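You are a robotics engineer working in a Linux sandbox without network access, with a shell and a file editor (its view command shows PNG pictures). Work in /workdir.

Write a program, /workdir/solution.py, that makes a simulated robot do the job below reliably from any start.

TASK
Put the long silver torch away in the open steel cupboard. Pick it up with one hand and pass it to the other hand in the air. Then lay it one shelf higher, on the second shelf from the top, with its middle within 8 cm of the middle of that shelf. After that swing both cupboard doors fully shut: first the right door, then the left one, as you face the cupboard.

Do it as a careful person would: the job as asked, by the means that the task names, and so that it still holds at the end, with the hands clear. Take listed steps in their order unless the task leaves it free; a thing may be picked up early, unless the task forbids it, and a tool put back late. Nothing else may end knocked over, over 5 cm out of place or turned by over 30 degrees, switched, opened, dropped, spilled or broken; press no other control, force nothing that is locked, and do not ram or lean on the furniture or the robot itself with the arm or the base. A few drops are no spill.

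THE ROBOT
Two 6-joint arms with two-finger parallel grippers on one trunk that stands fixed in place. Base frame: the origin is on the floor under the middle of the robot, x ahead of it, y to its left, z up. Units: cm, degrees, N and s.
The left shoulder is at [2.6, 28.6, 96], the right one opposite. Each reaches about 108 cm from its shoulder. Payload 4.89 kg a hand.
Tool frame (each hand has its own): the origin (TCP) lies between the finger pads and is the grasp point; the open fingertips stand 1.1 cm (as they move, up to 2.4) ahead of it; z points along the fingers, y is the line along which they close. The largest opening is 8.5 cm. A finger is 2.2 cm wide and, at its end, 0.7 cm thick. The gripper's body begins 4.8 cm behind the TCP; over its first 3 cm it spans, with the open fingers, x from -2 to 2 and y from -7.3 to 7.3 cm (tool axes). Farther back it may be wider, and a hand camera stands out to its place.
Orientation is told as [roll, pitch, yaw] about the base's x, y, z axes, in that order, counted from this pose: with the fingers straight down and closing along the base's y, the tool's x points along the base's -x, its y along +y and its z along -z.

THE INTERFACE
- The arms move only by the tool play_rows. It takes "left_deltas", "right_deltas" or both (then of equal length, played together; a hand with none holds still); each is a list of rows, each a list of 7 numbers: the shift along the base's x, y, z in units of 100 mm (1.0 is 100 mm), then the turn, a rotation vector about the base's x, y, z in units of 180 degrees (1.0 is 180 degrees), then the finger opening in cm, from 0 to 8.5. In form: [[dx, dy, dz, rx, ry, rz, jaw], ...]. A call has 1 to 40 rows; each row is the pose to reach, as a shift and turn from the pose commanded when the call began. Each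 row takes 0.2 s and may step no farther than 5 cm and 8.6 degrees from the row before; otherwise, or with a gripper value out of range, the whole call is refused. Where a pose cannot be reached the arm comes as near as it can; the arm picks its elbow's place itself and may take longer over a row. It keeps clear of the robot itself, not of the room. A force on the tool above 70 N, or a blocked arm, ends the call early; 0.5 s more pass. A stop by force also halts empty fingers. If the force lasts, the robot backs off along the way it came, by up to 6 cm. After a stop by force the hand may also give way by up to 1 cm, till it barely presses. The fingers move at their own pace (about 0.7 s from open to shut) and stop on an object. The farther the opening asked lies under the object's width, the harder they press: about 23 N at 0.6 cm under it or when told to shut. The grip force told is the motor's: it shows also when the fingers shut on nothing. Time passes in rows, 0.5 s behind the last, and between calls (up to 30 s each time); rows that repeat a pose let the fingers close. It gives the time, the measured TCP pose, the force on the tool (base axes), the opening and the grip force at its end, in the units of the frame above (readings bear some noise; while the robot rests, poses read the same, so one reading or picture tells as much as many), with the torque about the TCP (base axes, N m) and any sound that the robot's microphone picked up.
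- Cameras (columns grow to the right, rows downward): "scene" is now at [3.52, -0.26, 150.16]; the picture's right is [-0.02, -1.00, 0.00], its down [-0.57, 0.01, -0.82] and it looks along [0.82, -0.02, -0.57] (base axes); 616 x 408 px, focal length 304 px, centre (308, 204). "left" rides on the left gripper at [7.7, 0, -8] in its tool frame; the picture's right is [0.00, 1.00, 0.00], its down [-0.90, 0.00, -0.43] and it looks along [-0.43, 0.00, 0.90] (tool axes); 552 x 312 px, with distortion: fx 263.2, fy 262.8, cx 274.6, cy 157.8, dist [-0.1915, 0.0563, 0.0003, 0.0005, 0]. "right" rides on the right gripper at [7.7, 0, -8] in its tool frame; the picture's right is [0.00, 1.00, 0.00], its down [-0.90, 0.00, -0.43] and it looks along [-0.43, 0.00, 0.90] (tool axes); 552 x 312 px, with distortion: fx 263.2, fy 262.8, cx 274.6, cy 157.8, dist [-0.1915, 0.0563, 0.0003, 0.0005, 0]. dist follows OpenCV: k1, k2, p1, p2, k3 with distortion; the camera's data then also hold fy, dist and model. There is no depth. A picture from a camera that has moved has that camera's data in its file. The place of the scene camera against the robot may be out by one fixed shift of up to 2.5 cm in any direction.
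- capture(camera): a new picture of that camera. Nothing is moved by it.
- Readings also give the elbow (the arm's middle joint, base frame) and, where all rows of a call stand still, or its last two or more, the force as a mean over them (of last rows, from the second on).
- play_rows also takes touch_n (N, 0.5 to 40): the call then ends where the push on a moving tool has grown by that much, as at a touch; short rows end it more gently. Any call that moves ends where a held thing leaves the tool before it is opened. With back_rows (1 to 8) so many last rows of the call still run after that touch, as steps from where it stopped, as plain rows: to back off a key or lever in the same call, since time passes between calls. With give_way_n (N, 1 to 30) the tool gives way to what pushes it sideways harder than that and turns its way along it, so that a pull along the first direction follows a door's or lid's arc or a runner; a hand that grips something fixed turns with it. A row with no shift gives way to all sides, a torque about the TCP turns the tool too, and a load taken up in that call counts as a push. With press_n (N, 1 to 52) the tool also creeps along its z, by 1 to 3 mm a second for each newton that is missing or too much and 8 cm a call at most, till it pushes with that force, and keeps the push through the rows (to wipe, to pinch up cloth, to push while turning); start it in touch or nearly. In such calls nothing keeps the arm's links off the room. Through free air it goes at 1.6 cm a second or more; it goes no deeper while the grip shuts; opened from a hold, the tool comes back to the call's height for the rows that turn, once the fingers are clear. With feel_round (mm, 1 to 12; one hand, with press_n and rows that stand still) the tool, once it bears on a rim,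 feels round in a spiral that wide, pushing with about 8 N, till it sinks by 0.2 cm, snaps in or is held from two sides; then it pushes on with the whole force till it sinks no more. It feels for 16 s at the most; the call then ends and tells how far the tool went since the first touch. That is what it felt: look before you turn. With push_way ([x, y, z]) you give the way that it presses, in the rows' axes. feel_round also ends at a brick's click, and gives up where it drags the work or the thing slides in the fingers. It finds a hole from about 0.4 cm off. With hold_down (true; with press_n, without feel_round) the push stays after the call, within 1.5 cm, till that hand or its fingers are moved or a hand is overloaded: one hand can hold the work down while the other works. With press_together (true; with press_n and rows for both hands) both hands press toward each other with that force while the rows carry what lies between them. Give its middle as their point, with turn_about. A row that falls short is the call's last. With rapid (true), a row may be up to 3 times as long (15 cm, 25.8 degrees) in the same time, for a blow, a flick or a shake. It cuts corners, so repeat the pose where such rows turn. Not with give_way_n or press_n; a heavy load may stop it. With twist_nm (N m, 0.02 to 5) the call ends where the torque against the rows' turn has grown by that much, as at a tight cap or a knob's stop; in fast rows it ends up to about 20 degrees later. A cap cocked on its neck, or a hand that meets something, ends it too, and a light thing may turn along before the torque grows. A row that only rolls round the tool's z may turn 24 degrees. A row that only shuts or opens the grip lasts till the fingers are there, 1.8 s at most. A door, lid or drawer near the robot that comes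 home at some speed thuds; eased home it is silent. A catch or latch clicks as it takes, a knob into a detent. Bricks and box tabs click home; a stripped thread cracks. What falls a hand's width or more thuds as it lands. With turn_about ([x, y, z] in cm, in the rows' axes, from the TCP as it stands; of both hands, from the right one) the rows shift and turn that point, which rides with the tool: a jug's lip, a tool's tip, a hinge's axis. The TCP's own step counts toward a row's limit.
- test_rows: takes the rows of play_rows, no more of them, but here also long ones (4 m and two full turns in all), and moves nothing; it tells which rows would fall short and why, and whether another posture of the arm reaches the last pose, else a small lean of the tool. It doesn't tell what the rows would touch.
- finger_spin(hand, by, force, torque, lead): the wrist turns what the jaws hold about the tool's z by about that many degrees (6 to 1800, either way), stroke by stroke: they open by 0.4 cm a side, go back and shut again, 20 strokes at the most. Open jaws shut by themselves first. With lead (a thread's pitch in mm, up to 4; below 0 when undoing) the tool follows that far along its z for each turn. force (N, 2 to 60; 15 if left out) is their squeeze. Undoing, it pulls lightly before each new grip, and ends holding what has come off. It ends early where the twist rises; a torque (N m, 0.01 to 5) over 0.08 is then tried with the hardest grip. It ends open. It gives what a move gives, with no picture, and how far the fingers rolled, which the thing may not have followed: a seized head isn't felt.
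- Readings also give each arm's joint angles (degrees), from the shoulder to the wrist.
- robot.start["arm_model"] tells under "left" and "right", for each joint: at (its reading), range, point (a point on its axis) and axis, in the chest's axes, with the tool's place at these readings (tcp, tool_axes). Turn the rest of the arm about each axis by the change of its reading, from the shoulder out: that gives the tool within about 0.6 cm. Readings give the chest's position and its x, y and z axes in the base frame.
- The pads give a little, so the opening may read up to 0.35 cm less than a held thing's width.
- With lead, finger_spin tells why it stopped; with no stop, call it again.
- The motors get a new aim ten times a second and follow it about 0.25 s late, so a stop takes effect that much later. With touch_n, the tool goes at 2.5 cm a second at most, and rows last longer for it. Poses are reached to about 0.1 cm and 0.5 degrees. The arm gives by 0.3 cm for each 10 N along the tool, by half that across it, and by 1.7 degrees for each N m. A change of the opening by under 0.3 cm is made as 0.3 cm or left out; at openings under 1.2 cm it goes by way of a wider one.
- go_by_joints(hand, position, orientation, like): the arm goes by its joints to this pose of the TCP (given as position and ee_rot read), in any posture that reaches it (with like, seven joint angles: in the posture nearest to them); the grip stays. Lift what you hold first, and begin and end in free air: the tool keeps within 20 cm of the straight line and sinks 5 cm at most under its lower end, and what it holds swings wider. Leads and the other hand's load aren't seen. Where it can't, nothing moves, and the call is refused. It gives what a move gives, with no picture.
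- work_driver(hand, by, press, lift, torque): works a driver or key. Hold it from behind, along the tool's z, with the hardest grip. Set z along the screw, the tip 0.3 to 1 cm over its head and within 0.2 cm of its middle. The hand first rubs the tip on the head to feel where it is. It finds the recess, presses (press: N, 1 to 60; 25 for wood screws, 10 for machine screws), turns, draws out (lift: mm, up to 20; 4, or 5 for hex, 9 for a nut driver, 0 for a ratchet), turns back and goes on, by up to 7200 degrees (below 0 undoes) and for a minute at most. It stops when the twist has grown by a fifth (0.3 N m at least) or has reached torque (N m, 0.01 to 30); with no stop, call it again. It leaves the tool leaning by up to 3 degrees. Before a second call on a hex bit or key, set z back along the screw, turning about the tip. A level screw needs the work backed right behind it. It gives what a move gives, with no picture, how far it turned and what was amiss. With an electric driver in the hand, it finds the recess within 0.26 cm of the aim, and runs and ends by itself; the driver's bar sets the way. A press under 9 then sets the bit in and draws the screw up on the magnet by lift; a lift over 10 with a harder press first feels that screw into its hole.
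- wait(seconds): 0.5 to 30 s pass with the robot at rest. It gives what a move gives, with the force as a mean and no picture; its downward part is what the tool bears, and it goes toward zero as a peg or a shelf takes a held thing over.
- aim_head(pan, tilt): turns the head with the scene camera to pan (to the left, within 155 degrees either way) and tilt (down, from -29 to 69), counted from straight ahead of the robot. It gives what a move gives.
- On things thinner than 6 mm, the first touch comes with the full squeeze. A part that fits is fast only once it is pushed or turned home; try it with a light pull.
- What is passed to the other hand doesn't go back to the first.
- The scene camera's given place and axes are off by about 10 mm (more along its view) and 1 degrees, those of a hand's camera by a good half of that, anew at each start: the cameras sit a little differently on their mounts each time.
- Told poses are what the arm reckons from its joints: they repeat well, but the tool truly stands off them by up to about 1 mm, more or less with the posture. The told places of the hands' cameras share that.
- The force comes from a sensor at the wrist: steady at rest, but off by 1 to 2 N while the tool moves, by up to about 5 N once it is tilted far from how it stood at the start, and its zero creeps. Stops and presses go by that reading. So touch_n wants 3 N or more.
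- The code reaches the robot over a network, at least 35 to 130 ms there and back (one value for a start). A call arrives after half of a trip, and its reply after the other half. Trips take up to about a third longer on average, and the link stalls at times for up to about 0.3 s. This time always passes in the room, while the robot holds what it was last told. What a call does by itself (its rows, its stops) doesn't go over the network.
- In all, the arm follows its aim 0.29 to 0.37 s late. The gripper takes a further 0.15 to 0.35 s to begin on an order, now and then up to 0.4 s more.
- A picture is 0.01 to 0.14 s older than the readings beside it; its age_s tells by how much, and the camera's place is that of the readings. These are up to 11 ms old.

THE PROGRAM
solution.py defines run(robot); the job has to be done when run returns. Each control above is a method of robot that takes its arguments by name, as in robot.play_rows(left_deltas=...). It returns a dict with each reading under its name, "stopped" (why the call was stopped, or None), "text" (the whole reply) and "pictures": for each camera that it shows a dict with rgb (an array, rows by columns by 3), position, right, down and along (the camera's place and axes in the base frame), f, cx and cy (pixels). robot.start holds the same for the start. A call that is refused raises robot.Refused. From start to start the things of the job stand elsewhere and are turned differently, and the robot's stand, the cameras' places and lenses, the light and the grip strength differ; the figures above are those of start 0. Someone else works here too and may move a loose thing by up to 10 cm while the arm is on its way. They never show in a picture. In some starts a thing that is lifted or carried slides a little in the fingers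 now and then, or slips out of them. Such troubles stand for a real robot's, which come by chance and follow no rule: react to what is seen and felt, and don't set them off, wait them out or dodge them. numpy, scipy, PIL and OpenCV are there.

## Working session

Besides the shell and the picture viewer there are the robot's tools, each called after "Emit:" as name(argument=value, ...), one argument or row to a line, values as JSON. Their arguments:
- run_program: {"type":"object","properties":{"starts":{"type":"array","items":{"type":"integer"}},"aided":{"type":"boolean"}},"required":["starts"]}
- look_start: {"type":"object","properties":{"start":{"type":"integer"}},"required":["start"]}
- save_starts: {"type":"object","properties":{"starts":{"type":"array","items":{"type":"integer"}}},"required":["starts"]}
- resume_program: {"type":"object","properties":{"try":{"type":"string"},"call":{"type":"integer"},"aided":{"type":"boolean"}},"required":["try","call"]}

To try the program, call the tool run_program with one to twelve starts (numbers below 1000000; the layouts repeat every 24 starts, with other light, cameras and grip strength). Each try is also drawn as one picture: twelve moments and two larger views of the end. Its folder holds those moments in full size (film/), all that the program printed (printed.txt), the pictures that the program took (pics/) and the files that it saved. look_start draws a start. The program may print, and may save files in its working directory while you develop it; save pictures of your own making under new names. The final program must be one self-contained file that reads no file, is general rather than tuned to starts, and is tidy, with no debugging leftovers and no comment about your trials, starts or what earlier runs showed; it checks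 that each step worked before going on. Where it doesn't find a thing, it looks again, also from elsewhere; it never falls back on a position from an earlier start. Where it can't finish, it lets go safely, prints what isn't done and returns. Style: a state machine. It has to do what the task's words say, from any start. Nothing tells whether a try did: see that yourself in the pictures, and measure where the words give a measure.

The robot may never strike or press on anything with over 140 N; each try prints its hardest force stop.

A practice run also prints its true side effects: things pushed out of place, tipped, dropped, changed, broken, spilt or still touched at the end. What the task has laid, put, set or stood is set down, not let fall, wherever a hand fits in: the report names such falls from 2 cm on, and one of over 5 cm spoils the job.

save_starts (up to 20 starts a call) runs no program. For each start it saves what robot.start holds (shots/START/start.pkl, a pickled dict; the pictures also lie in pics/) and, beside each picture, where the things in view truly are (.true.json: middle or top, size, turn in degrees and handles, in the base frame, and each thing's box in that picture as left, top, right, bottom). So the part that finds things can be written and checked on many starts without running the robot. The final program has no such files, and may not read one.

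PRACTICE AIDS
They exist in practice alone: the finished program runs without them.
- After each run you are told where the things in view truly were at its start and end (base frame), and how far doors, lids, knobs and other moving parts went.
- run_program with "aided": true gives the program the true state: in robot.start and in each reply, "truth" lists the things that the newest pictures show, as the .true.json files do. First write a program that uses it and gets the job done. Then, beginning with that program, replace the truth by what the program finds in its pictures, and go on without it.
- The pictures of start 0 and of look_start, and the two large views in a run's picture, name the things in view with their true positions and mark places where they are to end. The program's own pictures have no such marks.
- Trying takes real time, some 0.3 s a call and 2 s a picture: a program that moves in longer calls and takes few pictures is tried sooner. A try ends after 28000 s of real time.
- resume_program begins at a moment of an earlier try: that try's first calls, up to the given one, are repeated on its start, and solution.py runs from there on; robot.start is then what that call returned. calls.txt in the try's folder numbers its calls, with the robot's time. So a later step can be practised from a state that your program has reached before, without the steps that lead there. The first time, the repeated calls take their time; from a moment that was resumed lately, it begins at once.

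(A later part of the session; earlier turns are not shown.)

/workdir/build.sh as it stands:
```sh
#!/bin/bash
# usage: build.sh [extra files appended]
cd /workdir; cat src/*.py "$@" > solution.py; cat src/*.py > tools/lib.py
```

```bash
cd /workdir && sed -i -E 's/\btrials\b/guesses/g; s/\btrial\b/guess/g' src/*.py && ./build.sh && awk 'length>120 {print FILENAME": "FNR": "$0}' solution.py; grep -n "guess" solution.py | head -50; python -m pyflakes solution.py 2>&1 | head
```

```text
684:        guesses = best + rng.normal(size=(count, len(best))) @ shape
685:        guesses[0] = best
686:        values = score(guesses)
688:        best, top = guesses[order[0]], values[order[0]]
689:        elite = guesses[order[:count // 10]] - best
957:def peaks(score, guesses, apart, count):
958:    """The best few of many guesses at the coarse scale, no two of them alike."""
959:    scores = np.concatenate([score(part, COARSE) for part in np.array_split(guesses, len(guesses) // 1500 + 1)])
962:        out.append(guesses[scores.argmax()])
963:        off = guesses - out[-1]
971:    starts = starts + [climb(lambda guesses: score(guesses, COARSE), start, spread, rng, 3, 60)[0] for start in starts]
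1230:def gripped(guesses, level):
1232:    middle, axis = lying(guesses[..., :3], level)
1233:    turned = apply(turn(2, guesses[..., 10]), axis)
1234:    return middle + (guesses[..., 4] + guesses[..., 11])[..., None] * (axis - turned), turned
1237:def judge_reaches(space, level, width, guesses, cost, hold, clearance):
1238:    """Holds, tool poses at the torch and away from it, worth and room for each guess.
1240:    A guess is the torch's pose; the way round of the hand, its place on the torch, its tilt and its roll; the rise,
1243:    flip, place, tilt, roll, rise, back, twist, skew, _ = guesses[:, 3:].T
1244:    middle, axis = gripped(guesses, level)
1263:    worth -= np.abs(roll) + np.abs(twist) + 4.0 * np.abs(skew) + (cost(guesses[:, :3]) if cost else 0.0)
1265:    room = np.full(len(guesses), -np.inf)
1270:                past = hand_room(space.jaw, tcp[part], rot[part], *lying(guesses[part, :3], level))
1291:        guesses = np.column_stack([poses, flips, rng.uniform(low, high, (len(poses), len(low)))])
1293:            holds, at, away, worth, room = judge_reaches(opened, level, width, guesses, cost, hold, clearance)
1295:            if scatter is None or not len(order) or (len(guesses) == len(poses) and (room > 2.2).sum() >= 60):
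1297:            guesses = np.tile(guesses[order], (30, 1))
1298:            guesses[len(order):] += scatter * spread * rng.normal(size=guesses[len(order):].shape)
1299:            guesses[:, 4:] = np.clip(guesses[:, 4:], low, high)
1303:            middle, axis = lying(guesses[i, :3], level)
1305:            before, after = torch_balls(middle, axis), torch_balls(*gripped(guesses[i], level))
1310:                                   opened.jaw, guesses[i, :3], (tcps[0], rots[0]), (tcps[-1], rots[-1])))
1385:    for guess in range(1600):
1387:        if guess > 900 and found:
python3.13: No module named pyflakes
```

```bash
cd /workdir && sed -i -E 's/for guess in range\(1600\)/for attempt in range(1600)/; s/if guess > 900 and found/if attempt > 900 and found/' src/*.py && ./build.sh && python -c "import ast;ast.parse(open('solution.py').read());import solution" && md5sum solution.py && cp solution.py /tmp/solution_ctx6_a.py
```

```text
0be6ee8b6fcf179c1061b54bca1e6a06  solution.py
```

Emit:
run_program(
  starts=[75,76,77,78,79,80,81,82,83,84,85,86],
)

```text
start 75: the program ran to its end; ended at 375 s after 134 calls; force stops 0; side effects: none; picture: runs/022_start75/film.png
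truly, at the start (base frame, cm): torch middle [96.9, -25.0, 78.1], turned -124.0 degrees; second supply cupboard shelf top [103.5, -5.0, 110.6], turned -90.0 degrees; right supply cupboard door middle [58.8, -50.2, 92.0], turned to 100.0 degrees (shut 0.0, open 105.0); left supply cupboard door middle [58.8, 40.2, 92.0], turned to 100.0 degrees (shut 0.0, open 105.0)
truly, at the end (base frame, cm): torch middle [100.0, -2.6, 112.1], turned -40.0 degrees; second supply cupboard shelf top [103.5, -5.0, 110.6], turned -90.0 degrees; right supply cupboard door middle [80.7, -26.2, 92.0], turned to -0.0 degrees (shut 0.0, open 105.0); left supply cupboard door middle [80.7, 16.2, 92.0], turned to -0.0 degrees (shut 0.0, open 105.0)
truly, parts that move: right supply cupboard door turns from 0 (shut) to 105 (open) degrees: 100 at the start, 0 to 100 on the way, -0 at the end; left supply cupboard door turns from 0 (shut) to 105 (open) degrees: 100 at the start, -0 to 100 on the way, -0 at the end

start 76: the program ran to its end; ended at 457 s after 157 calls; force stops 0; side effects: none; picture: runs/022_start76/film.png
truly, at the start (base frame, cm): torch middle [102.5, 23.0, 78.1], turned 143.0 degrees; second supply cupboard shelf top [98.5, 30.0, 110.6], turned -90.0 degrees; right supply cupboard door middle [53.8, -15.2, 92.0], turned to 100.0 degrees (shut 0.0, open 105.0); left supply cupboard door middle [53.8, 75.2, 92.0], turned to 100.0 degrees (shut 0.0, open 105.0)
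truly, at the end (base frame, cm): torch middle [97.6, 29.8, 112.5], turned -28.0 degrees; second supply cupboard shelf top [98.5, 30.0, 110.6], turned -90.0 degrees; right supply cupboard door middle [75.7, 8.8, 92.0], turned to -0.0 degrees (shut 0.0, open 105.0); left supply cupboard door middle [75.7, 51.2, 92.0], turned to -0.0 degrees (shut 0.0, open 105.0)
truly, parts that move: right supply cupboard door turns from 0 (shut) to 105 (open) degrees: 100 at the start, 0 to 105 on the way, -0 at the end; left supply cupboard door turns from 0 (shut) to 105 (open) degrees: 100 at the start, -0 to 100 on the way, -0 at the end

start 77: the program ran to its end; ended at 305 s after 107 calls; force stops 0; side effects: none; picture: runs/022_start77/film.png
truly, at the start (base frame, cm): torch middle [84.4, 0.7, 78.0], turned 14.0 degrees; second supply cupboard shelf top [98.5, 5.0, 110.6], turned -90.0 degrees; right supply cupboard door middle [53.8, -40.2, 92.0], turned to 100.0 degrees (shut 0.0, open 105.0); left supply cupboard door middle [53.8, 50.2, 92.0], turned to 100.0 degrees (shut 0.0, open 105.0)
truly, at the end (base frame, cm): torch middle [96.1, 4.8, 112.7], turned -143.0 degrees; right supply cupboard door middle [75.7, -16.2, 92.0], turned to -0.0 degrees (shut 0.0, open 105.0); left supply cupboard door middle [75.7, 26.2, 92.0], turned to -0.0 degrees (shut 0.0, open 105.0)
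truly, parts that move: right supply cupboard door turns from 0 (shut) to 105 (open) degrees: 100 at the start, 0 to 100 on the way, -0 at the end; left supply cupboard door turns from 0 (shut) to 105 (open) degrees: 100 at the start, -0 to 100 on the way, -0 at the end

start 78: the program ran to its end; ended at 346 s after 121 calls; force stops 0; side effects: none; picture: runs/022_start78/film.png
truly, at the start (base frame, cm): torch middle [96.9, 18.6, 78.1], turned 0.0 degrees; second supply cupboard shelf top [98.5, 10.0, 110.6], turned -90.0 degrees; right supply cupboard door middle [53.8, -35.2, 92.0], turned to 100.0 degrees (shut 0.0, open 105.0); left supply cupboard door middle [53.8, 55.2, 92.0], turned to 100.0 degrees (shut 0.0, open 105.0); masking tape middle [85.4, 32.1, 116.8], turned -78.0 degrees; masking tape middle [85.4, 32.1, 114.3], turned -78.0 degrees; masking tape middle [85.4, 32.1, 111.8], turned -78.0 degrees; masking tape middle [85.4, 45.3, 116.8], turned -95.0 degrees; masking tape middle [85.4, 45.3, 114.3], turned -95.0 degrees; masking tape middle [85.4, 45.3, 111.8], turned -96.0 degrees
truly, at the end (base frame, cm): torch middle [97.1, 10.4, 112.7], turned -169.0 degrees; second supply cupboard shelf top [98.5, 10.0, 110.6], turned -90.0 degrees; right supply cupboard door middle [75.7, -11.2, 92.0], turned to -0.0 degrees (shut 0.0, open 105.0); left supply cupboard door middle [75.7, 31.2, 92.0], turned to -0.0 degrees (shut 0.0, open 105.0)
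truly, parts that move: right supply cupboard door turns from 0 (shut) to 105 (open) degrees: 100 at the start, 0 to 100 on the way, -0 at the end; left supply cupboard door turns from 0 (shut) to 105 (open) degrees: 100 at the start, -0 to 100 on the way, -0 at the end

start 79: the program ran to its end; ended at 401 s after 130 calls; force stops 0; side effects: none; picture: runs/022_start79/film.png
truly, at the start (base frame, cm): torch middle [78.8, 11.9, 78.1], turned 180.0 degrees; second supply cupboard shelf top [93.5, 0.0, 110.6], turned -90.0 degrees; right supply cupboard door middle [48.8, -45.2, 92.0], turned to 100.0 degrees (shut 0.0, open 105.0); left supply cupboard door middle [48.8, 45.2, 92.0], turned to 100.0 degrees (shut 0.0, open 105.0)
truly, at the end (base frame, cm): torch middle [92.9, 1.6, 112.7], turned 3.0 degrees; second supply cupboard shelf top [93.5, 0.0, 110.6], turned -90.0 degrees; right supply cupboard door middle [70.7, -21.2, 92.0], turned to -0.0 degrees (shut 0.0, open 105.0); left supply cupboard door middle [70.7, 21.2, 92.0], turned to -0.0 degrees (shut 0.0, open 105.0)
truly, parts that move: right supply cupboard door turns from 0 (shut) to 105 (open) degrees: 100 at the start, 0 to 100 on the way, -0 at the end; left supply cupboard door turns from 0 (shut) to 105 (open) degrees: 100 at the start, -0 to 100 on the way, -0 at the end

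start 80: the program ran to its end; ended at 306 s after 113 calls; force stops 0; side effects: none; picture: runs/022_start80/film.png
truly, at the start (base frame, cm): torch middle [103.9, 5.2, 78.1], turned -162.0 degrees; second supply cupboard shelf top [103.5, -5.0, 110.6], turned -90.0 degrees; right supply cupboard door middle [58.8, -50.2, 92.0], turned to 100.0 degrees (shut 0.0, open 105.0); left supply cupboard door middle [58.8, 40.2, 92.0], turned to 100.0 degrees (shut 0.0, open 105.0)
truly, at the end (base frame, cm): torch middle [103.0, -5.3, 112.7], turned 27.0 degrees; right supply cupboard door middle [80.7, -26.2, 92.0], turned to -0.0 degrees (shut 0.0, open 105.0); left supply cupboard door middle [80.7, 16.2, 92.0], turned to -0.0 degrees (shut 0.0, open 105.0)
truly, parts that move: right supply cupboard door turns from 0 (shut) to 105 (open) degrees: 100 at the start, 0 to 100 on the way, -0 at the end; left supply cupboard door turns from 0 (shut) to 105 (open) degrees: 100 at the start, -0 to 100 on the way, -0 at the end

start 81: the program ran to its end; ended at 318 s after 115 calls; force stops 0; side effects: none; picture: runs/022_start81/film.png
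truly, at the start (base frame, cm): torch middle [103.5, -4.8, 78.1], turned -118.0 degrees; second supply cupboard shelf top [98.5, 0.0, 110.6], turned -90.0 degrees; right supply cupboard door middle [53.8, -45.2, 92.0], turned to 100.0 degrees (shut 0.0, open 105.0); left supply cupboard door middle [53.8, 45.2, 92.0], turned to 100.0 degrees (shut 0.0, open 105.0)
truly, at the end (base frame, cm): torch middle [97.0, -1.9, 112.6], turned 2.0 degrees; second supply cupboard shelf top [98.5, 0.0, 110.6], turned -90.0 degrees; right supply cupboard door middle [75.7, -21.2, 92.0], turned to -0.0 degrees (shut 0.0, open 105.0); left supply cupboard door middle [75.7, 21.2, 92.0], turned to -0.0 degrees (shut 0.0, open 105.0)
truly, parts that move: right supply cupboard door turns from 0 (shut) to 105 (open) degrees: 100 at the start, 0 to 100 on the way, -0 at the end; left supply cupboard door turns from 0 (shut) to 105 (open) degrees: 100 at the start, -0 to 100 on the way, -0 at the end

start 82: the program ran to its end; ended at 312 s after 113 calls; force stops 0; side effects: none; picture: runs/022_start82/film.png
truly, at the start (base frame, cm): torch middle [99.0, 1.0, 78.1], turned -12.0 degrees; second supply cupboard shelf top [98.5, 0.0, 110.6], turned -90.0 degrees; right supply cupboard door middle [53.8, -45.2, 92.0], turned to 100.0 degrees (shut 0.0, open 105.0); left supply cupboard door middle [53.8, 45.2, 92.0], turned to 100.0 degrees (shut 0.0, open 105.0)
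truly, at the end (base frame, cm): torch middle [96.8, -1.3, 112.5], turned -174.0 degrees; second supply cupboard shelf top [98.5, 0.0, 110.6], turned -90.0 degrees; right supply cupboard door middle [75.7, -21.2, 92.0], turned to -0.0 degrees (shut 0.0, open 105.0); left supply cupboard door middle [75.7, 21.2, 92.0], turned to -0.0 degrees (shut 0.0, open 105.0)
truly, parts that move: right supply cupboard door turns from 0 (shut) to 105 (open) degrees: 100 at the start, 0 to 100 on the way, -0 at the end; left supply cupboard door turns from 0 (shut) to 105 (open) degrees: 100 at the start, -0 to 100 on the way, -0 at the end

start 83: the program ran to its end; ended at 302 s after 107 calls; force stops 0; side effects: none; picture: runs/022_start83/film.png
truly, at the start (base frame, cm): torch middle [85.5, -0.8, 78.1], turned 167.0 degrees; second supply cupboard shelf top [98.5, 0.0, 110.6], turned -90.0 degrees; right supply cupboard door middle [53.8, -45.2, 92.0], turned to 100.0 degrees (shut 0.0, open 105.0); left supply cupboard door middle [53.8, 45.2, 92.0], turned to 100.0 degrees (shut 0.0, open 105.0)
truly, at the end (base frame, cm): torch middle [97.5, 0.2, 112.7], turned 7.0 degrees; second supply cupboard shelf top [98.5, 0.0, 110.6], turned -90.0 degrees; right supply cupboard door middle [75.7, -21.2, 92.0], turned to -0.0 degrees (shut 0.0, open 105.0); left supply cupboard door middle [75.7, 21.2, 92.0], turned to -0.0 degrees (shut 0.0, open 105.0)
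truly, parts that move: right supply cupboard door turns from 0 (shut) to 105 (open) degrees: 100 at the start, 0 to 100 on the way, -0 at the end; left supply cupboard door turns from 0 (shut) to 105 (open) degrees: 100 at the start, -0 to 100 on the way, -0 at the end

start 84: the program ran to its end; ended at 288 s after 103 calls; force stops 0; side effects: none; picture: runs/022_start84/film.png
truly, at the start (base frame, cm): torch middle [81.4, 18.7, 78.1], turned 113.0 degrees; second supply cupboard shelf top [98.5, -5.0, 110.6], turned -90.0 degrees; right supply cupboard door middle [53.8, -50.2, 92.0], turned to 100.0 degrees (shut 0.0, open 105.0); left supply cupboard door middle [53.8, 40.2, 92.0], turned to 100.0 degrees (shut 0.0, open 105.0)
truly, at the end (base frame, cm): torch middle [95.9, -4.0, 112.7], turned -40.0 degrees; second supply cupboard shelf top [98.5, -5.0, 110.6], turned -90.0 degrees; right supply cupboard door middle [75.7, -26.2, 92.0], turned to -0.0 degrees (shut 0.0, open 105.0); left supply cupboard door middle [75.7, 16.2, 92.0], turned to -0.0 degrees (shut 0.0, open 105.0)
truly, parts that move: right supply cupboard door turns from 0 (shut) to 105 (open) degrees: 100 at the start, 0 to 100 on the way, -0 at the end; left supply cupboard door turns from 0 (shut) to 105 (open) degrees: 100 at the start, -0 to 100 on the way, -0 at the end

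start 85: the program ran to its end; ended at 317 s after 111 calls; force stops 0; side effects: none; picture: runs/022_start85/film.png
truly, at the start (base frame, cm): torch middle [97.2, -4.0, 78.1], turned 102.0 degrees; second supply cupboard shelf top [98.5, 0.0, 110.6], turned -90.0 degrees; right supply cupboard door middle [53.8, -45.2, 92.0], turned to 100.0 degrees (shut 0.0, open 105.0); left supply cupboard door middle [53.8, 45.2, 92.0], turned to 100.0 degrees (shut 0.0, open 105.0)
truly, at the end (base frame, cm): torch middle [97.4, 0.0, 112.2], turned -7.0 degrees; right supply cupboard door middle [75.7, -21.2, 92.0], turned to -0.0 degrees (shut 0.0, open 105.0); left supply cupboard door middle [75.7, 21.2, 92.0], turned to -0.0 degrees (shut 0.0, open 105.0)
truly, parts that move: right supply cupboard door turns from 0 (shut) to 105 (open) degrees: 100 at the start, 0 to 100 on the way, -0 at the end; left supply cupboard door turns from 0 (shut) to 105 (open) degrees: 100 at the start, -0 to 100 on the way, -0 at the end

start 86: the program ran to its end; ended at 407 s after 141 calls; force stops 0; side effects: none; picture: runs/022_start86/film.png
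truly, at the start (base frame, cm): torch middle [87.5, 10.5, 78.1], turned -90.0 degrees; second supply cupboard shelf top [103.5, 5.0, 110.6], turned -90.0 degrees; right supply cupboard door middle [58.8, -40.2, 92.0], turned to 100.0 degrees (shut 0.0, open 105.0); left supply cupboard door middle [58.8, 50.2, 92.0], turned to 100.0 degrees (shut 0.0, open 105.0)
truly, at the end (base frame, cm): torch middle [100.6, 5.6, 112.7], turned 41.0 degrees; right supply cupboard door middle [80.7, -16.2, 92.0], turned to -0.0 degrees (shut 0.0, open 105.0); left supply cupboard door middle [80.7, 26.2, 92.0], turned to -0.0 degrees (shut 0.0, open 105.0)
truly, parts that move: right supply cupboard door turns from 0 (shut) to 105 (open) degrees: 100 at the start, 0 to 100 on the way, -0 at the end; left supply cupboard door turns from 0 (shut) to 105 (open) degrees: 100 at the start, -0 to 100 on the way, -0 at the end
```

```bash
cd /workdir && for d in runs/022_start*; do echo "$d: $(wc -c < $d/printed.txt 2>/dev/null) $(cat $d/printed.txt 2>/dev/null | head -3)"; done; ls runs/022_start75; head -30 runs/022_start75/calls.txt
```

```text
runs/022_start75: 0 
runs/022_start76: 0 
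runs/022_start77: 0 
runs/022_start78: 0 
runs/022_start79: 0 
runs/022_start80: 0 
runs/022_start81: 0 
runs/022_start82: 0 
runs/022_start83: 0 
runs/022_start84: 0 
runs/022_start85: 0 
runs/022_start86: 0 
calls.txt
film
film.png
pics
printed.txt
solution.py
1 9.6 s test_rows
2 11.9 s play_rows
3 12.3 s test_rows
4 14.8 s play_rows
5 15.9 s aim_head
6 16.0 s capture
7 18.5 s test_rows
8 24.6 s play_rows
9 24.7 s test_rows
10 26.8 s play_rows
11 26.9 s capture
12 51.3 s play_rows
13 55.4 s test_rows
14 61.4 s play_rows
15 61.5 s capture
16 72.7 s test_rows
17 73.6 s play_rows
18 73.7 s test_rows
19 75.3 s play_rows
20 75.4 s capture
21 79.5 s test_rows
22 81.6 s play_rows
23 81.7 s capture
24 88.1 s play_rows
25 88.1 s test_rows
26 90.0 s play_rows
27 90.1 s capture
28 91.4 s aim_head
29 91.5 s capture
30 105.0 s test_rows
```

View /workdir/runs/022_start75/film.png

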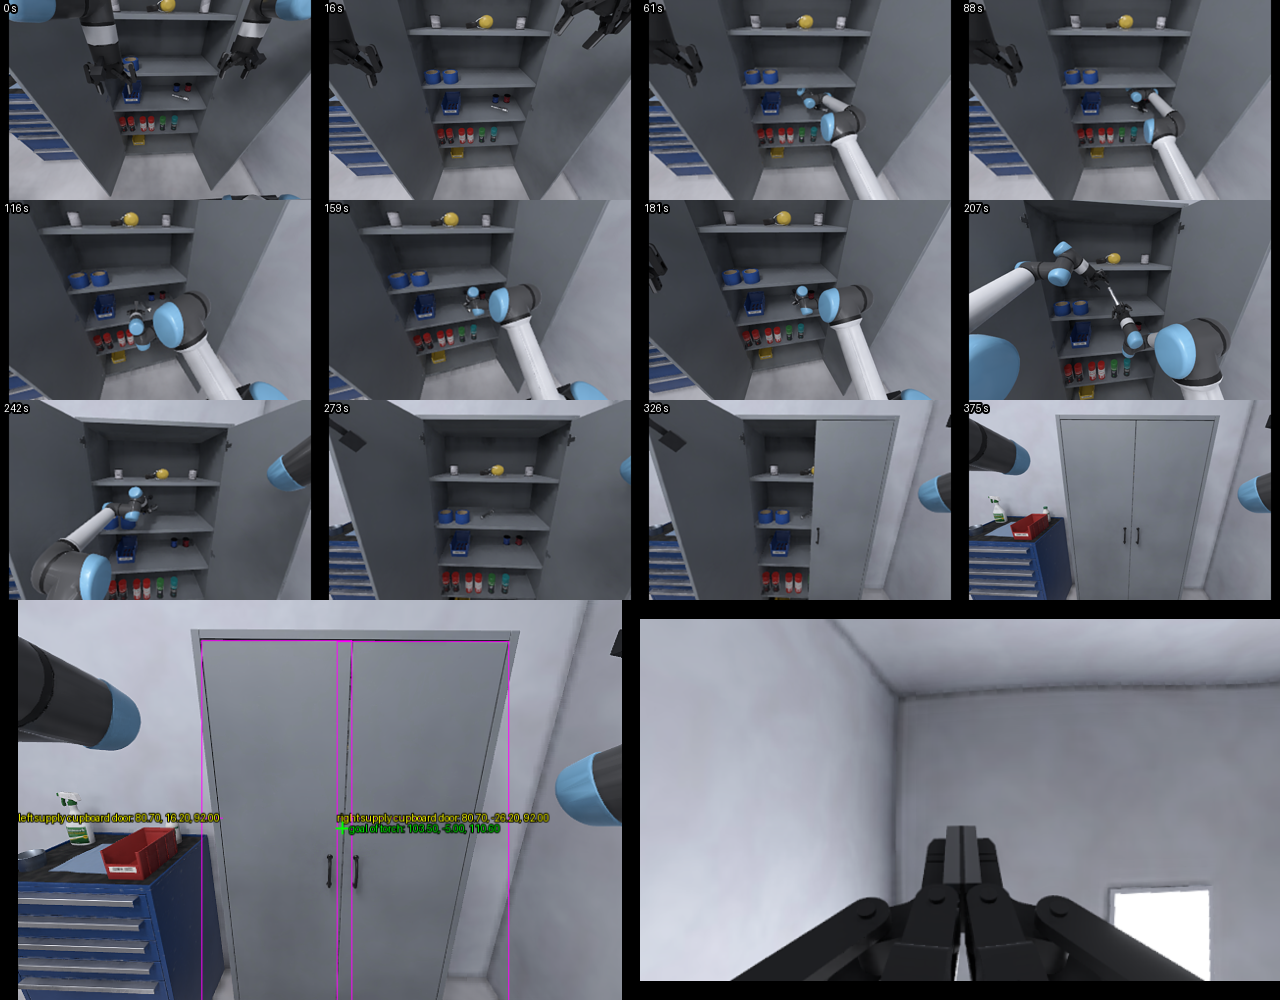

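Emit:
run_program(
  starts=[87,88,89,90,91,92,93,94,95,96,97,98],
)

```text
start 87: the program ran to its end; ended at 301 s after 109 calls; force stops 0; side effects: none; picture: runs/023_start87/film.png
truly, at the start (base frame, cm): torch middle [99.8, 3.6, 78.1], turned 174.0 degrees; second supply cupboard shelf top [98.5, 0.0, 110.6], turned -90.0 degrees; right supply cupboard door middle [53.8, -45.2, 92.0], turned to 100.0 degrees (shut 0.0, open 105.0); left supply cupboard door middle [53.8, 45.2, 92.0], turned to 100.0 degrees (shut 0.0, open 105.0)
truly, at the end (base frame, cm): torch middle [94.9, 0.3, 112.7], turned 4.0 degrees; second supply cupboard shelf top [98.5, 0.0, 110.6], turned -90.0 degrees; right supply cupboard door middle [75.7, -21.2, 92.0], turned to -0.0 degrees (shut 0.0, open 105.0); left supply cupboard door middle [75.7, 21.2, 92.0], turned to -0.0 degrees (shut 0.0, open 105.0)
truly, parts that move: right supply cupboard door turns from 0 (shut) to 105 (open) degrees: 100 at the start, 0 to 100 on the way, -0 at the end; left supply cupboard door turns from 0 (shut) to 105 (open) degrees: 100 at the start, -0 to 100 on the way, -0 at the end

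start 88: the program ran to its end; ended at 438 s after 141 calls; force stops 0; side effects: none; picture: runs/023_start88/film.png
truly, at the start (base frame, cm): torch middle [95.6, -9.6, 78.1], turned -88.0 degrees; second supply cupboard shelf top [98.5, 0.0, 110.6], turned -90.0 degrees; right supply cupboard door middle [53.8, -45.2, 92.0], turned to 100.0 degrees (shut 0.0, open 105.0); left supply cupboard door middle [53.8, 45.2, 92.0], turned to 100.0 degrees (shut 0.0, open 105.0)
truly, at the end (base frame, cm): torch middle [99.5, -0.1, 112.3], turned -176.0 degrees; second supply cupboard shelf top [98.5, 0.0, 110.6], turned -90.0 degrees; right supply cupboard door middle [75.7, -21.2, 92.0], turned to -0.0 degrees (shut 0.0, open 105.0); left supply cupboard door middle [75.7, 21.2, 92.0], turned to -0.0 degrees (shut 0.0, open 105.0)
truly, parts that move: right supply cupboard door turns from 0 (shut) to 105 (open) degrees: 100 at the start, 0 to 100 on the way, -0 at the end; left supply cupboard door turns from 0 (shut) to 105 (open) degrees: 100 at the start, -0 to 100 on the way, -0 at the end

start 89: the program ran to its end; ended at 329 s after 121 calls; force stops 0; side effects: none; picture: runs/023_start89/film.png
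truly, at the start (base frame, cm): torch middle [83.6, 8.9, 78.1], turned 159.0 degrees; second supply cupboard shelf top [98.5, 0.0, 110.6], turned -90.0 degrees; right supply cupboard door middle [53.8, -45.2, 92.0], turned to 100.0 degrees (shut 0.0, open 105.0); left supply cupboard door middle [53.8, 45.2, 92.0], turned to 100.0 degrees (shut 0.0, open 105.0)
truly, at the end (base frame, cm): torch middle [97.6, 1.4, 112.7], turned 9.0 degrees; second supply cupboard shelf top [98.5, 0.0, 110.6], turned -90.0 degrees; right supply cupboard door middle [75.7, -21.2, 92.0], turned to -0.0 degrees (shut 0.0, open 105.0); left supply cupboard door middle [75.7, 21.2, 92.0], turned to -0.0 degrees (shut 0.0, open 105.0)
truly, parts that move: right supply cupboard door turns from 0 (shut) to 105 (open) degrees: 100 at the start, 0 to 100 on the way, -0 at the end; left supply cupboard door turns from 0 (shut) to 105 (open) degrees: 100 at the start, -0 to 100 on the way, -0 at the end

start 90: the program ran to its end; ended at 312 s after 109 calls; force stops 0; side effects: none; picture: runs/023_start90/film.png
truly, at the start (base frame, cm): torch middle [85.4, 11.0, 78.0], turned 8.0 degrees; second supply cupboard shelf top [98.5, 0.0, 110.6], turned -90.0 degrees; right supply cupboard door middle [53.8, -45.2, 92.0], turned to 100.0 degrees (shut 0.0, open 105.0); left supply cupboard door middle [53.8, 45.2, 92.0], turned to 100.0 degrees (shut 0.0, open 105.0); masking tape middle [85.4, 22.1, 116.8], turned -78.0 degrees; masking tape middle [85.4, 22.1, 114.3], turned -78.0 degrees; masking tape middle [85.4, 22.1, 111.8], turned -78.0 degrees
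truly, at the end (base frame, cm): torch middle [96.6, 0.0, 112.8], turned 173.0 degrees; second supply cupboard shelf top [98.5, 0.0, 110.6], turned -90.0 degrees; right supply cupboard door middle [75.7, -21.2, 92.0], turned to -0.0 degrees (shut 0.0, open 105.0); left supply cupboard door middle [75.7, 21.2, 92.0], turned to -0.0 degrees (shut 0.0, open 105.0)
truly, parts that move: right supply cupboard door turns from 0 (shut) to 105 (open) degrees: 100 at the start, 0 to 100 on the way, -0 at the end; left supply cupboard door turns from 0 (shut) to 105 (open) degrees: 100 at the start, -0 to 100 on the way, -0 at the end

start 91: the program ran to its end; ended at 282 s after 105 calls; force stops 0; side effects: none; picture: runs/023_start91/film.png
truly, at the start (base frame, cm): torch middle [99.6, 9.2, 78.1], turned -78.0 degrees; second supply cupboard shelf top [103.5, 5.0, 110.6], turned -90.0 degrees; right supply cupboard door middle [58.8, -40.2, 92.0], turned to 100.0 degrees (shut 0.0, open 105.0); left supply cupboard door middle [58.8, 50.2, 92.0], turned to 100.0 degrees (shut 0.0, open 105.0)
truly, at the end (base frame, cm): torch middle [104.6, 3.0, 112.7], turned -141.0 degrees; right supply cupboard door middle [80.7, -16.2, 92.0], turned to -0.0 degrees (shut 0.0, open 105.0); left supply cupboard door middle [80.7, 26.2, 92.0], turned to -0.0 degrees (shut 0.0, open 105.0)
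truly, parts that move: right supply cupboard door turns from 0 (shut) to 105 (open) degrees: 100 at the start, 0 to 100 on the way, -0 at the end; left supply cupboard door turns from 0 (shut) to 105 (open) degrees: 100 at the start, -0 to 100 on the way, -0 at the end

start 92: the program ran to its end; ended at 515 s after 191 calls; force stops 0; side effects: none; picture: runs/023_start92/film.png
truly, at the start (base frame, cm): torch middle [112.2, 34.6, 78.1], turned 139.0 degrees; second supply cupboard shelf top [108.5, 30.0, 110.6], turned -90.0 degrees; right supply cupboard door middle [63.8, -15.2, 92.0], turned to 100.0 degrees (shut 0.0, open 105.0); left supply cupboard door middle [63.8, 75.2, 92.0], turned to 100.0 degrees (shut 0.0, open 105.0)
truly, at the end (base frame, cm): torch middle [107.5, 29.2, 112.1], turned -15.0 degrees; second supply cupboard shelf top [108.5, 30.0, 110.6], turned -90.0 degrees; right supply cupboard door middle [85.7, 8.8, 92.0], turned to -0.0 degrees (shut 0.0, open 105.0); left supply cupboard door middle [85.7, 51.2, 92.0], turned to -0.0 degrees (shut 0.0, open 105.0)
truly, parts that move: right supply cupboard door turns from 0 (shut) to 105 (open) degrees: 100 at the start, 0 to 105 on the way, -0 at the end; left supply cupboard door turns from 0 (shut) to 105 (open) degrees: 100 at the start, -0 to 100 on the way, -0 at the end

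start 93: the program ran to its end; ended at 329 s after 118 calls; force stops 0; side effects: none; picture: runs/023_start93/film.png
truly, at the start (base frame, cm): torch middle [82.1, -2.1, 78.0], turned 51.0 degrees; second supply cupboard shelf top [98.5, 0.0, 110.6], turned -90.0 degrees; right supply cupboard door middle [53.8, -45.2, 92.0], turned to 100.0 degrees (shut 0.0, open 105.0); left supply cupboard door middle [53.8, 45.2, 92.0], turned to 100.0 degrees (shut 0.0, open 105.0)
truly, at the end (base frame, cm): torch middle [97.6, 0.2, 112.8], turned 177.0 degrees; right supply cupboard door middle [75.7, -21.2, 92.0], turned to -0.0 degrees (shut 0.0, open 105.0); left supply cupboard door middle [75.7, 21.2, 92.0], turned to -0.0 degrees (shut 0.0, open 105.0)
truly, parts that move: right supply cupboard door turns from 0 (shut) to 105 (open) degrees: 100 at the start, 0 to 100 on the way, -0 at the end; left supply cupboard door turns from 0 (shut) to 105 (open) degrees: 100 at the start, -0 to 100 on the way, -0 at the end

start 94: the program ran to its end; ended at 423 s after 159 calls; force stops 0; side effects: none; picture: runs/023_start94/film.png
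truly, at the start (base frame, cm): torch middle [112.5, 35.0, 78.1], turned -169.0 degrees; second supply cupboard shelf top [108.5, 30.0, 110.6], turned -90.0 degrees; right supply cupboard door middle [63.8, -15.2, 92.0], turned to 100.0 degrees (shut 0.0, open 105.0); left supply cupboard door middle [63.8, 75.2, 92.0], turned to 100.0 degrees (shut 0.0, open 105.0)
truly, at the end (base frame, cm): torch middle [108.8, 29.4, 112.5], turned -26.0 degrees; second supply cupboard shelf top [108.5, 30.0, 110.6], turned -90.0 degrees; right supply cupboard door middle [85.7, 8.8, 92.0], turned to -0.0 degrees (shut 0.0, open 105.0); left supply cupboard door middle [85.7, 51.2, 92.0], turned to -0.0 degrees (shut 0.0, open 105.0)
truly, parts that move: right supply cupboard door turns from 0 (shut) to 105 (open) degrees: 100 at the start, 0 to 105 on the way, -0 at the end; left supply cupboard door turns from 0 (shut) to 105 (open) degrees: 100 at the start, -0 to 100 on the way, -0 at the end

start 95: the program ran to its end; ended at 304 s after 109 calls; force stops 0; side effects: none; picture: runs/023_start95/film.png
truly, at the start (base frame, cm): torch middle [83.2, 6.3, 78.0], turned -26.0 degrees; second supply cupboard shelf top [98.5, 0.0, 110.6], turned -90.0 degrees; right supply cupboard door middle [53.8, -45.2, 92.0], turned to 100.0 degrees (shut 0.0, open 105.0); left supply cupboard door middle [53.8, 45.2, 92.0], turned to 100.0 degrees (shut 0.0, open 105.0); masking tape middle [85.4, 22.1, 116.8], turned -78.0 degrees; masking tape middle [85.4, 22.1, 114.3], turned -78.0 degrees; masking tape middle [85.4, 22.1, 111.8], turned -78.0 degrees
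truly, at the end (base frame, cm): torch middle [98.1, -1.2, 112.6], turned -169.0 degrees; second supply cupboard shelf top [98.5, 0.0, 110.6], turned -90.0 degrees; right supply cupboard door middle [75.7, -21.2, 92.0], turned to -0.0 degrees (shut 0.0, open 105.0); left supply cupboard door middle [75.7, 21.2, 92.0], turned to -0.0 degrees (shut 0.0, open 105.0)
truly, parts that move: right supply cupboard door turns from 0 (shut) to 105 (open) degrees: 100 at the start, 0 to 100 on the way, -0 at the end; left supply cupboard door turns from 0 (shut) to 105 (open) degrees: 100 at the start, -0 to 100 on the way, -0 at the end

start 96: the program ran to its end; ended at 309 s after 111 calls; force stops 0; side effects: none; picture: runs/023_start96/film.png
truly, at the start (base frame, cm): torch middle [95.4, 2.5, 78.1], turned -75.0 degrees; second supply cupboard shelf top [98.5, 0.0, 110.6], turned -90.0 degrees; right supply cupboard door middle [53.8, -45.2, 92.0], turned to 100.0 degrees (shut 0.0, open 105.0); left supply cupboard door middle [53.8, 45.2, 92.0], turned to 100.0 degrees (shut 0.0, open 105.0)
truly, at the end (base frame, cm): torch middle [96.9, -0.9, 112.5], turned 172.0 degrees; second supply cupboard shelf top [98.5, 0.0, 110.6], turned -90.0 degrees; right supply cupboard door middle [75.7, -21.2, 92.0], turned to -0.0 degrees (shut 0.0, open 105.0); left supply cupboard door middle [75.7, 21.2, 92.0], turned to -0.0 degrees (shut 0.0, open 105.0)
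truly, parts that move: right supply cupboard door turns from 0 (shut) to 105 (open) degrees: 100 at the start, 0 to 100 on the way, -0 at the end; left supply cupboard door turns from 0 (shut) to 105 (open) degrees: 100 at the start, -0 to 100 on the way, -0 at the end

start 97: the program ran to its end; ended at 340 s after 121 calls; force stops 0; side effects: none; picture: runs/023_start97/film.png
truly, at the start (base frame, cm): torch middle [87.1, 3.5, 78.1], turned 91.0 degrees; second supply cupboard shelf top [98.5, 0.0, 110.6], turned -90.0 degrees; right supply cupboard door middle [53.8, -45.2, 92.0], turned to 100.0 degrees (shut 0.0, open 105.0); left supply cupboard door middle [53.8, 45.2, 92.0], turned to 100.0 degrees (shut 0.0, open 105.0); masking tape middle [85.4, 22.1, 116.8], turned -78.0 degrees; masking tape middle [85.4, 22.1, 114.3], turned -78.0 degrees; masking tape middle [85.4, 22.1, 111.8], turned -78.0 degrees
truly, at the end (base frame, cm): torch middle [97.9, -0.1, 112.1], turned -38.0 degrees; second supply cupboard shelf top [98.5, 0.0, 110.6], turned -90.0 degrees; right supply cupboard door middle [75.7, -21.2, 92.0], turned to -0.0 degrees (shut 0.0, open 105.0); left supply cupboard door middle [75.7, 21.2, 92.0], turned to -0.0 degrees (shut 0.0, open 105.0)
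truly, parts that move: right supply cupboard door turns from 0 (shut) to 105 (open) degrees: 100 at the start, 0 to 100 on the way, -0 at the end; left supply cupboard door turns from 0 (shut) to 105 (open) degrees: 100 at the start, -0 to 100 on the way, -0 at the end

start 98: the program ran to its end; ended at 321 s after 117 calls; force stops 0; side effects: none; picture: runs/023_start98/film.png
truly, at the start (base frame, cm): torch middle [83.0, -2.7, 78.0], turned -25.0 degrees; second supply cupboard shelf top [98.5, 0.0, 110.6], turned -90.0 degrees; right supply cupboard door middle [53.8, -45.2, 92.0], turned to 100.0 degrees (shut 0.0, open 105.0); left supply cupboard door middle [53.8, 45.2, 92.0], turned to 100.0 degrees (shut 0.0, open 105.0)
truly, at the end (base frame, cm): torch middle [98.5, -0.3, 112.8], turned -173.0 degrees; second supply cupboard shelf top [98.5, 0.0, 110.6], turned -90.0 degrees; right supply cupboard door middle [75.7, -21.2, 92.0], turned to -0.0 degrees (shut 0.0, open 105.0); left supply cupboard door middle [75.7, 21.2, 92.0], turned to -0.0 degrees (shut 0.0, open 105.0)
truly, parts that move: right supply cupboard door turns from 0 (shut) to 105 (open) degrees: 100 at the start, 0 to 100 on the way, -0 at the end; left supply cupboard door turns from 0 (shut) to 105 (open) degrees: 100 at the start, -0 to 100 on the way, -0 at the end
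```

```bash
cd /workdir && for d in runs/022_start* runs/023_start*; do echo "$d: printed=$(wc -c < $d/printed.txt) waits=$(grep -c wait $d/calls.txt) calls=$(wc -l < $d/calls.txt) pics: $(ls $d/pics/*.png | sed -E 's/.*_(.)[a-z]*\.png/\1/' | tr -d '\n')"; done; grep -n wait runs/02[23]_start*/calls.txt; ls runs/023_start88/pics | head -70; cat runs/023_start88/pics/$(ls runs/023_start88/pics | grep json | sed -n 5p)
```

```text
runs/022_start75: printed=0 waits=1 calls=134 pics: lrssrrrrrsrrrrrslrslrslsl
runs/022_start76: printed=0 waits=0 calls=157 pics: lrsslllllslslrrrrslrslrslsl
runs/022_start77: printed=0 waits=0 calls=107 pics: lrsslllllslrslrsrsr
runs/022_start78: printed=0 waits=0 calls=121 pics: lrsslrrrrslrslrslrslsl
runs/022_start79: printed=0 waits=0 calls=130 pics: lrssllllrrrrslrslrslsl
runs/022_start80: printed=0 waits=0 calls=113 pics: lrssrllllslrslrsrsr
runs/022_start81: printed=0 waits=0 calls=115 pics: lrsslrrrrslrslrslsl
runs/022_start82: printed=0 waits=0 calls=113 pics: lrsslrrrrslrslrslsl
runs/022_start83: printed=0 waits=0 calls=107 pics: lrsslrrrrslrslrslsl
runs/022_start84: printed=0 waits=0 calls=103 pics: lrssrrrrrslrslrslsl
runs/022_start85: printed=0 waits=0 calls=111 pics: lrsslllllslrslrsrsr
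runs/022_start86: printed=0 waits=1 calls=141 pics: lrsslrrrrllllslrslrsrsr
runs/023_start87: printed=0 waits=0 calls=109 pics: lrssrrrrrslrslrslsl
runs/023_start88: printed=0 waits=0 calls=141 pics: lrssrlllrrrrrslrslrslsl
runs/023_start89: printed=0 waits=0 calls=121 pics: lrsslrrrrslrslrslsl
runs/023_start90: printed=0 waits=0 calls=109 pics: lrsslllllslrslrsrsr
runs/023_start91: printed=0 waits=0 calls=105 pics: lrsslllllslrslrsrsr
runs/023_start92: printed=0 waits=1 calls=191 pics: lrsslllllslslrrrrslrslrslslllllslsl
runs/023_start93: printed=0 waits=0 calls=118 pics: lrssllllllllslrslrsrsr
runs/023_start94: printed=0 waits=0 calls=159 pics: lrsslllllslslrrrrslrslrslsl
runs/023_start95: printed=0 waits=0 calls=109 pics: lrssrrrrrslrslrslsl
runs/023_start96: printed=0 waits=0 calls=111 pics: lrsslllllslrslrsrsr
runs/023_start97: printed=0 waits=0 calls=121 pics: lrsslrrrrslrslrslsl
runs/023_start98: printed=0 waits=0 calls=117 pics: lrsslrrrrslrslrslsl
runs/022_start75/calls.txt:32:32 109.3 s wait
runs/022_start86/calls.txt:33:33 103.7 s wait
runs/023_start92/calls.txt:114:114 312.1 s wait
000_left.json
000_left.png
000_right.json
000_right.png
000_scene.json
000_scene.png
008_scene.json
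008_scene.png
014_right.json
014_right.png
029_left.json
029_left.png
035_left.json
035_left.png
046_left.json
046_left.png
057_right.json
057_right.png
061_right.json
061_right.png
067_right.json
067_right.png
070_right.json
070_right.png
075_right.json
075_right.png
077_scene.json
077_scene.png
089_left.json
089_left.png
090_right.json
090_right.png
092_scene.json
092_scene.png
102_left.json
102_left.png
103_right.json
103_right.png
105_scene.json
105_scene.png
113_left.json
113_left.png
115_scene.json
115_scene.png
125_left.json
125_left.png
{"position": [64.04, -0.03, 104.06], "right": [-0.0433, -0.9984, -0.038], "down": [-0.7038, 0.0573, -0.708], "along": [0.7091, -0.0039, -0.7051], "f": 263.2, "cx": 274.6, "cy": 157.8, "fy": 262.8, "dist": [-0.1915, 0.0563, 0.0003, 0.0005, 0], "model": "radial", "age_s": 0.126}
```

View /workdir/runs/023_start88/film.png

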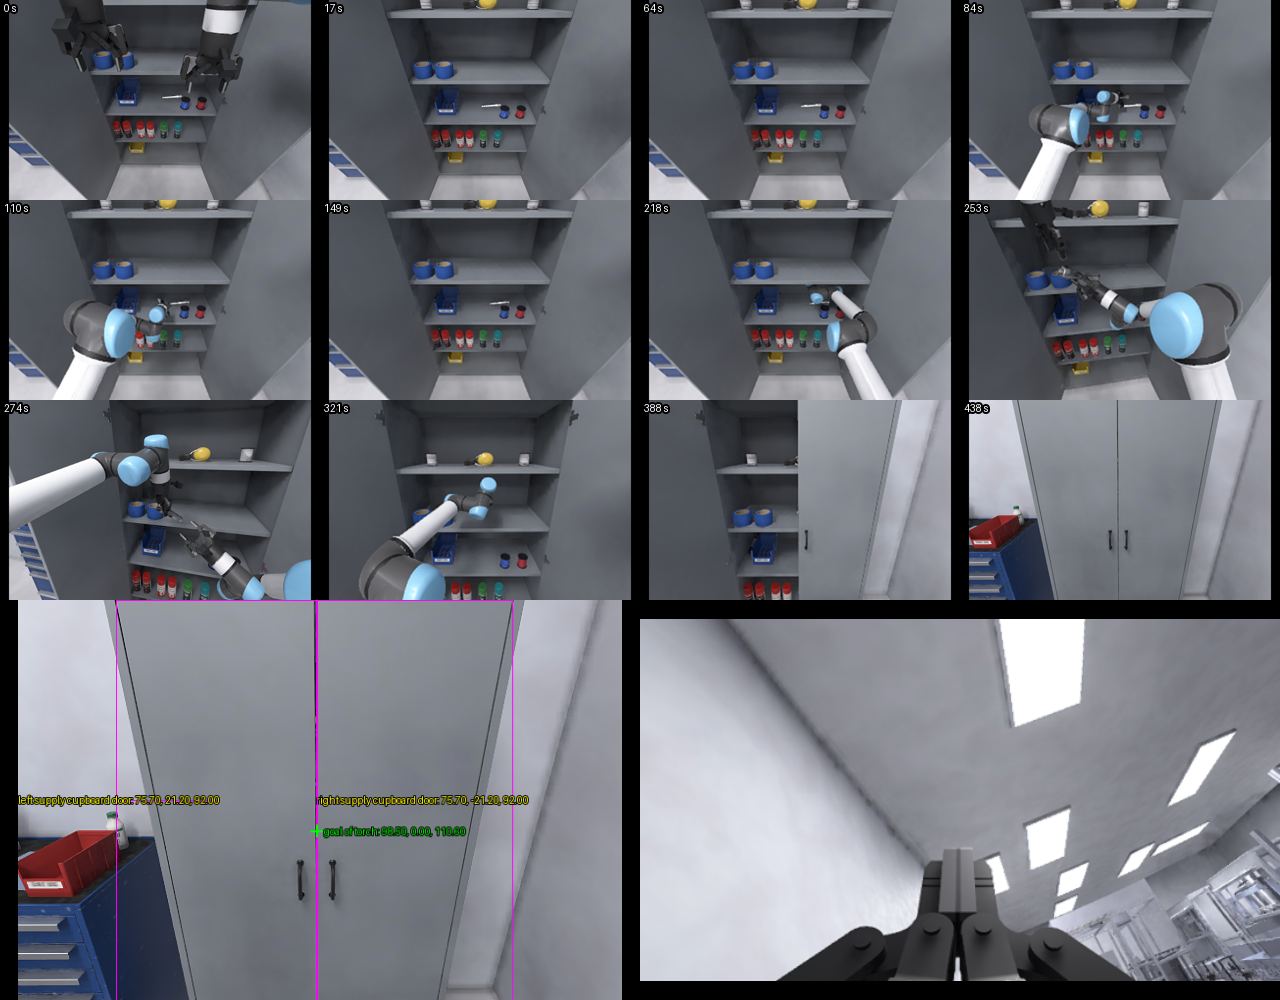

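View /workdir/runs/023_start92/film.png

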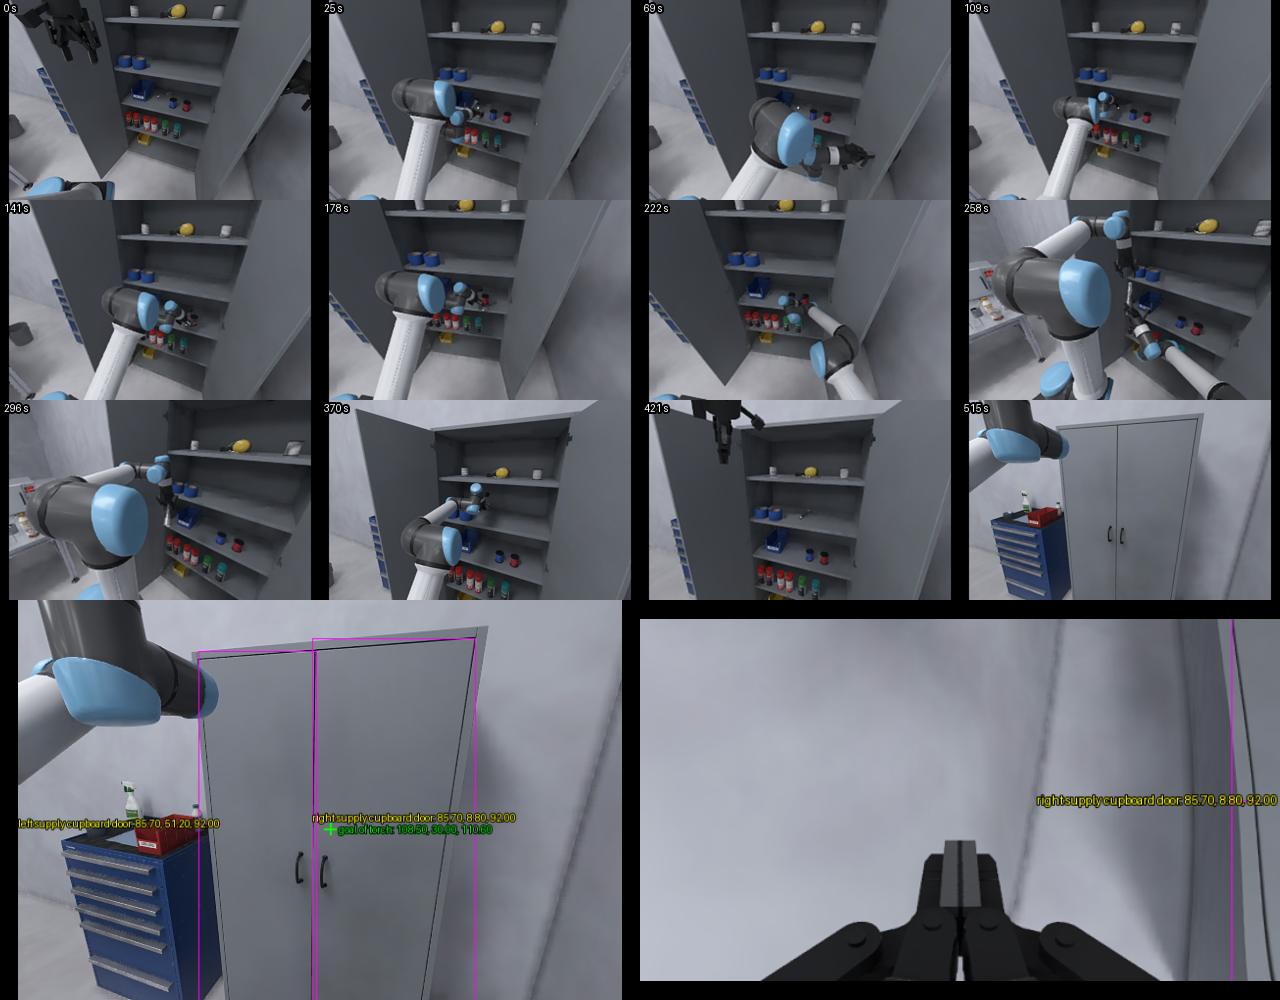

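```bash
cd /workdir && cat > /tmp/sheet.py <<'E'
import glob,os,re
from PIL import Image,ImageDraw
def num(p): return int(os.path.basename(p)[:3])
rows=[]
for d,c in (("022_start75",32),("022_start86",33),("023_start92",114)):
    ps=sorted(glob.glob(f"runs/{d}/pics/*.png"))
    b=[p for p in ps if num(p)<=c][-2:]; a=[p for p in ps if num(p)>c][:2]
    rows.append([(d,p) for p in b+a])
W,H=460,280
im=Image.new("RGB",(4*W,3*H))
for i,r in enumerate(rows):
    for j,(d,p) in enumerate(r):
        t=Image.open(p).convert("RGB").resize((W,H)); ImageDraw.Draw(t).text((4,4),d[-7:]+" "+os.path.basename(p),fill=(255,255,0)); im.paste(t,(j*W,i*H))
im.save("/tmp/stops.png")
ds=sorted(glob.glob("runs/02[23]_start*"))
W,H=308,204
im=Image.new("RGB",(6*W,4*H))
for k,d in enumerate(ds):
    ps=sorted(glob.glob(d+"/pics/*.png"))[3:]
    s="".join(os.path.basename(p)[4] for p in ps)
    i=[m.start() for m in re.finditer("lrs(?=lrs)",s)][-1]+5
    t=Image.open(ps[i]).convert("RGB"); t=t.crop((154,102,462,306)); t=t.point(lambda v:int(255*(v/255)**0.7))
    ImageDraw.Draw(t).text((4,4),d[-2:]+" "+os.path.basename(ps[i]),fill=(255,255,0)); im.paste(t,(k%6*W,k//6*H))
im.save("/tmp/passes.png")
E
python /tmp/sheet.py
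```

```text
(no output)
```

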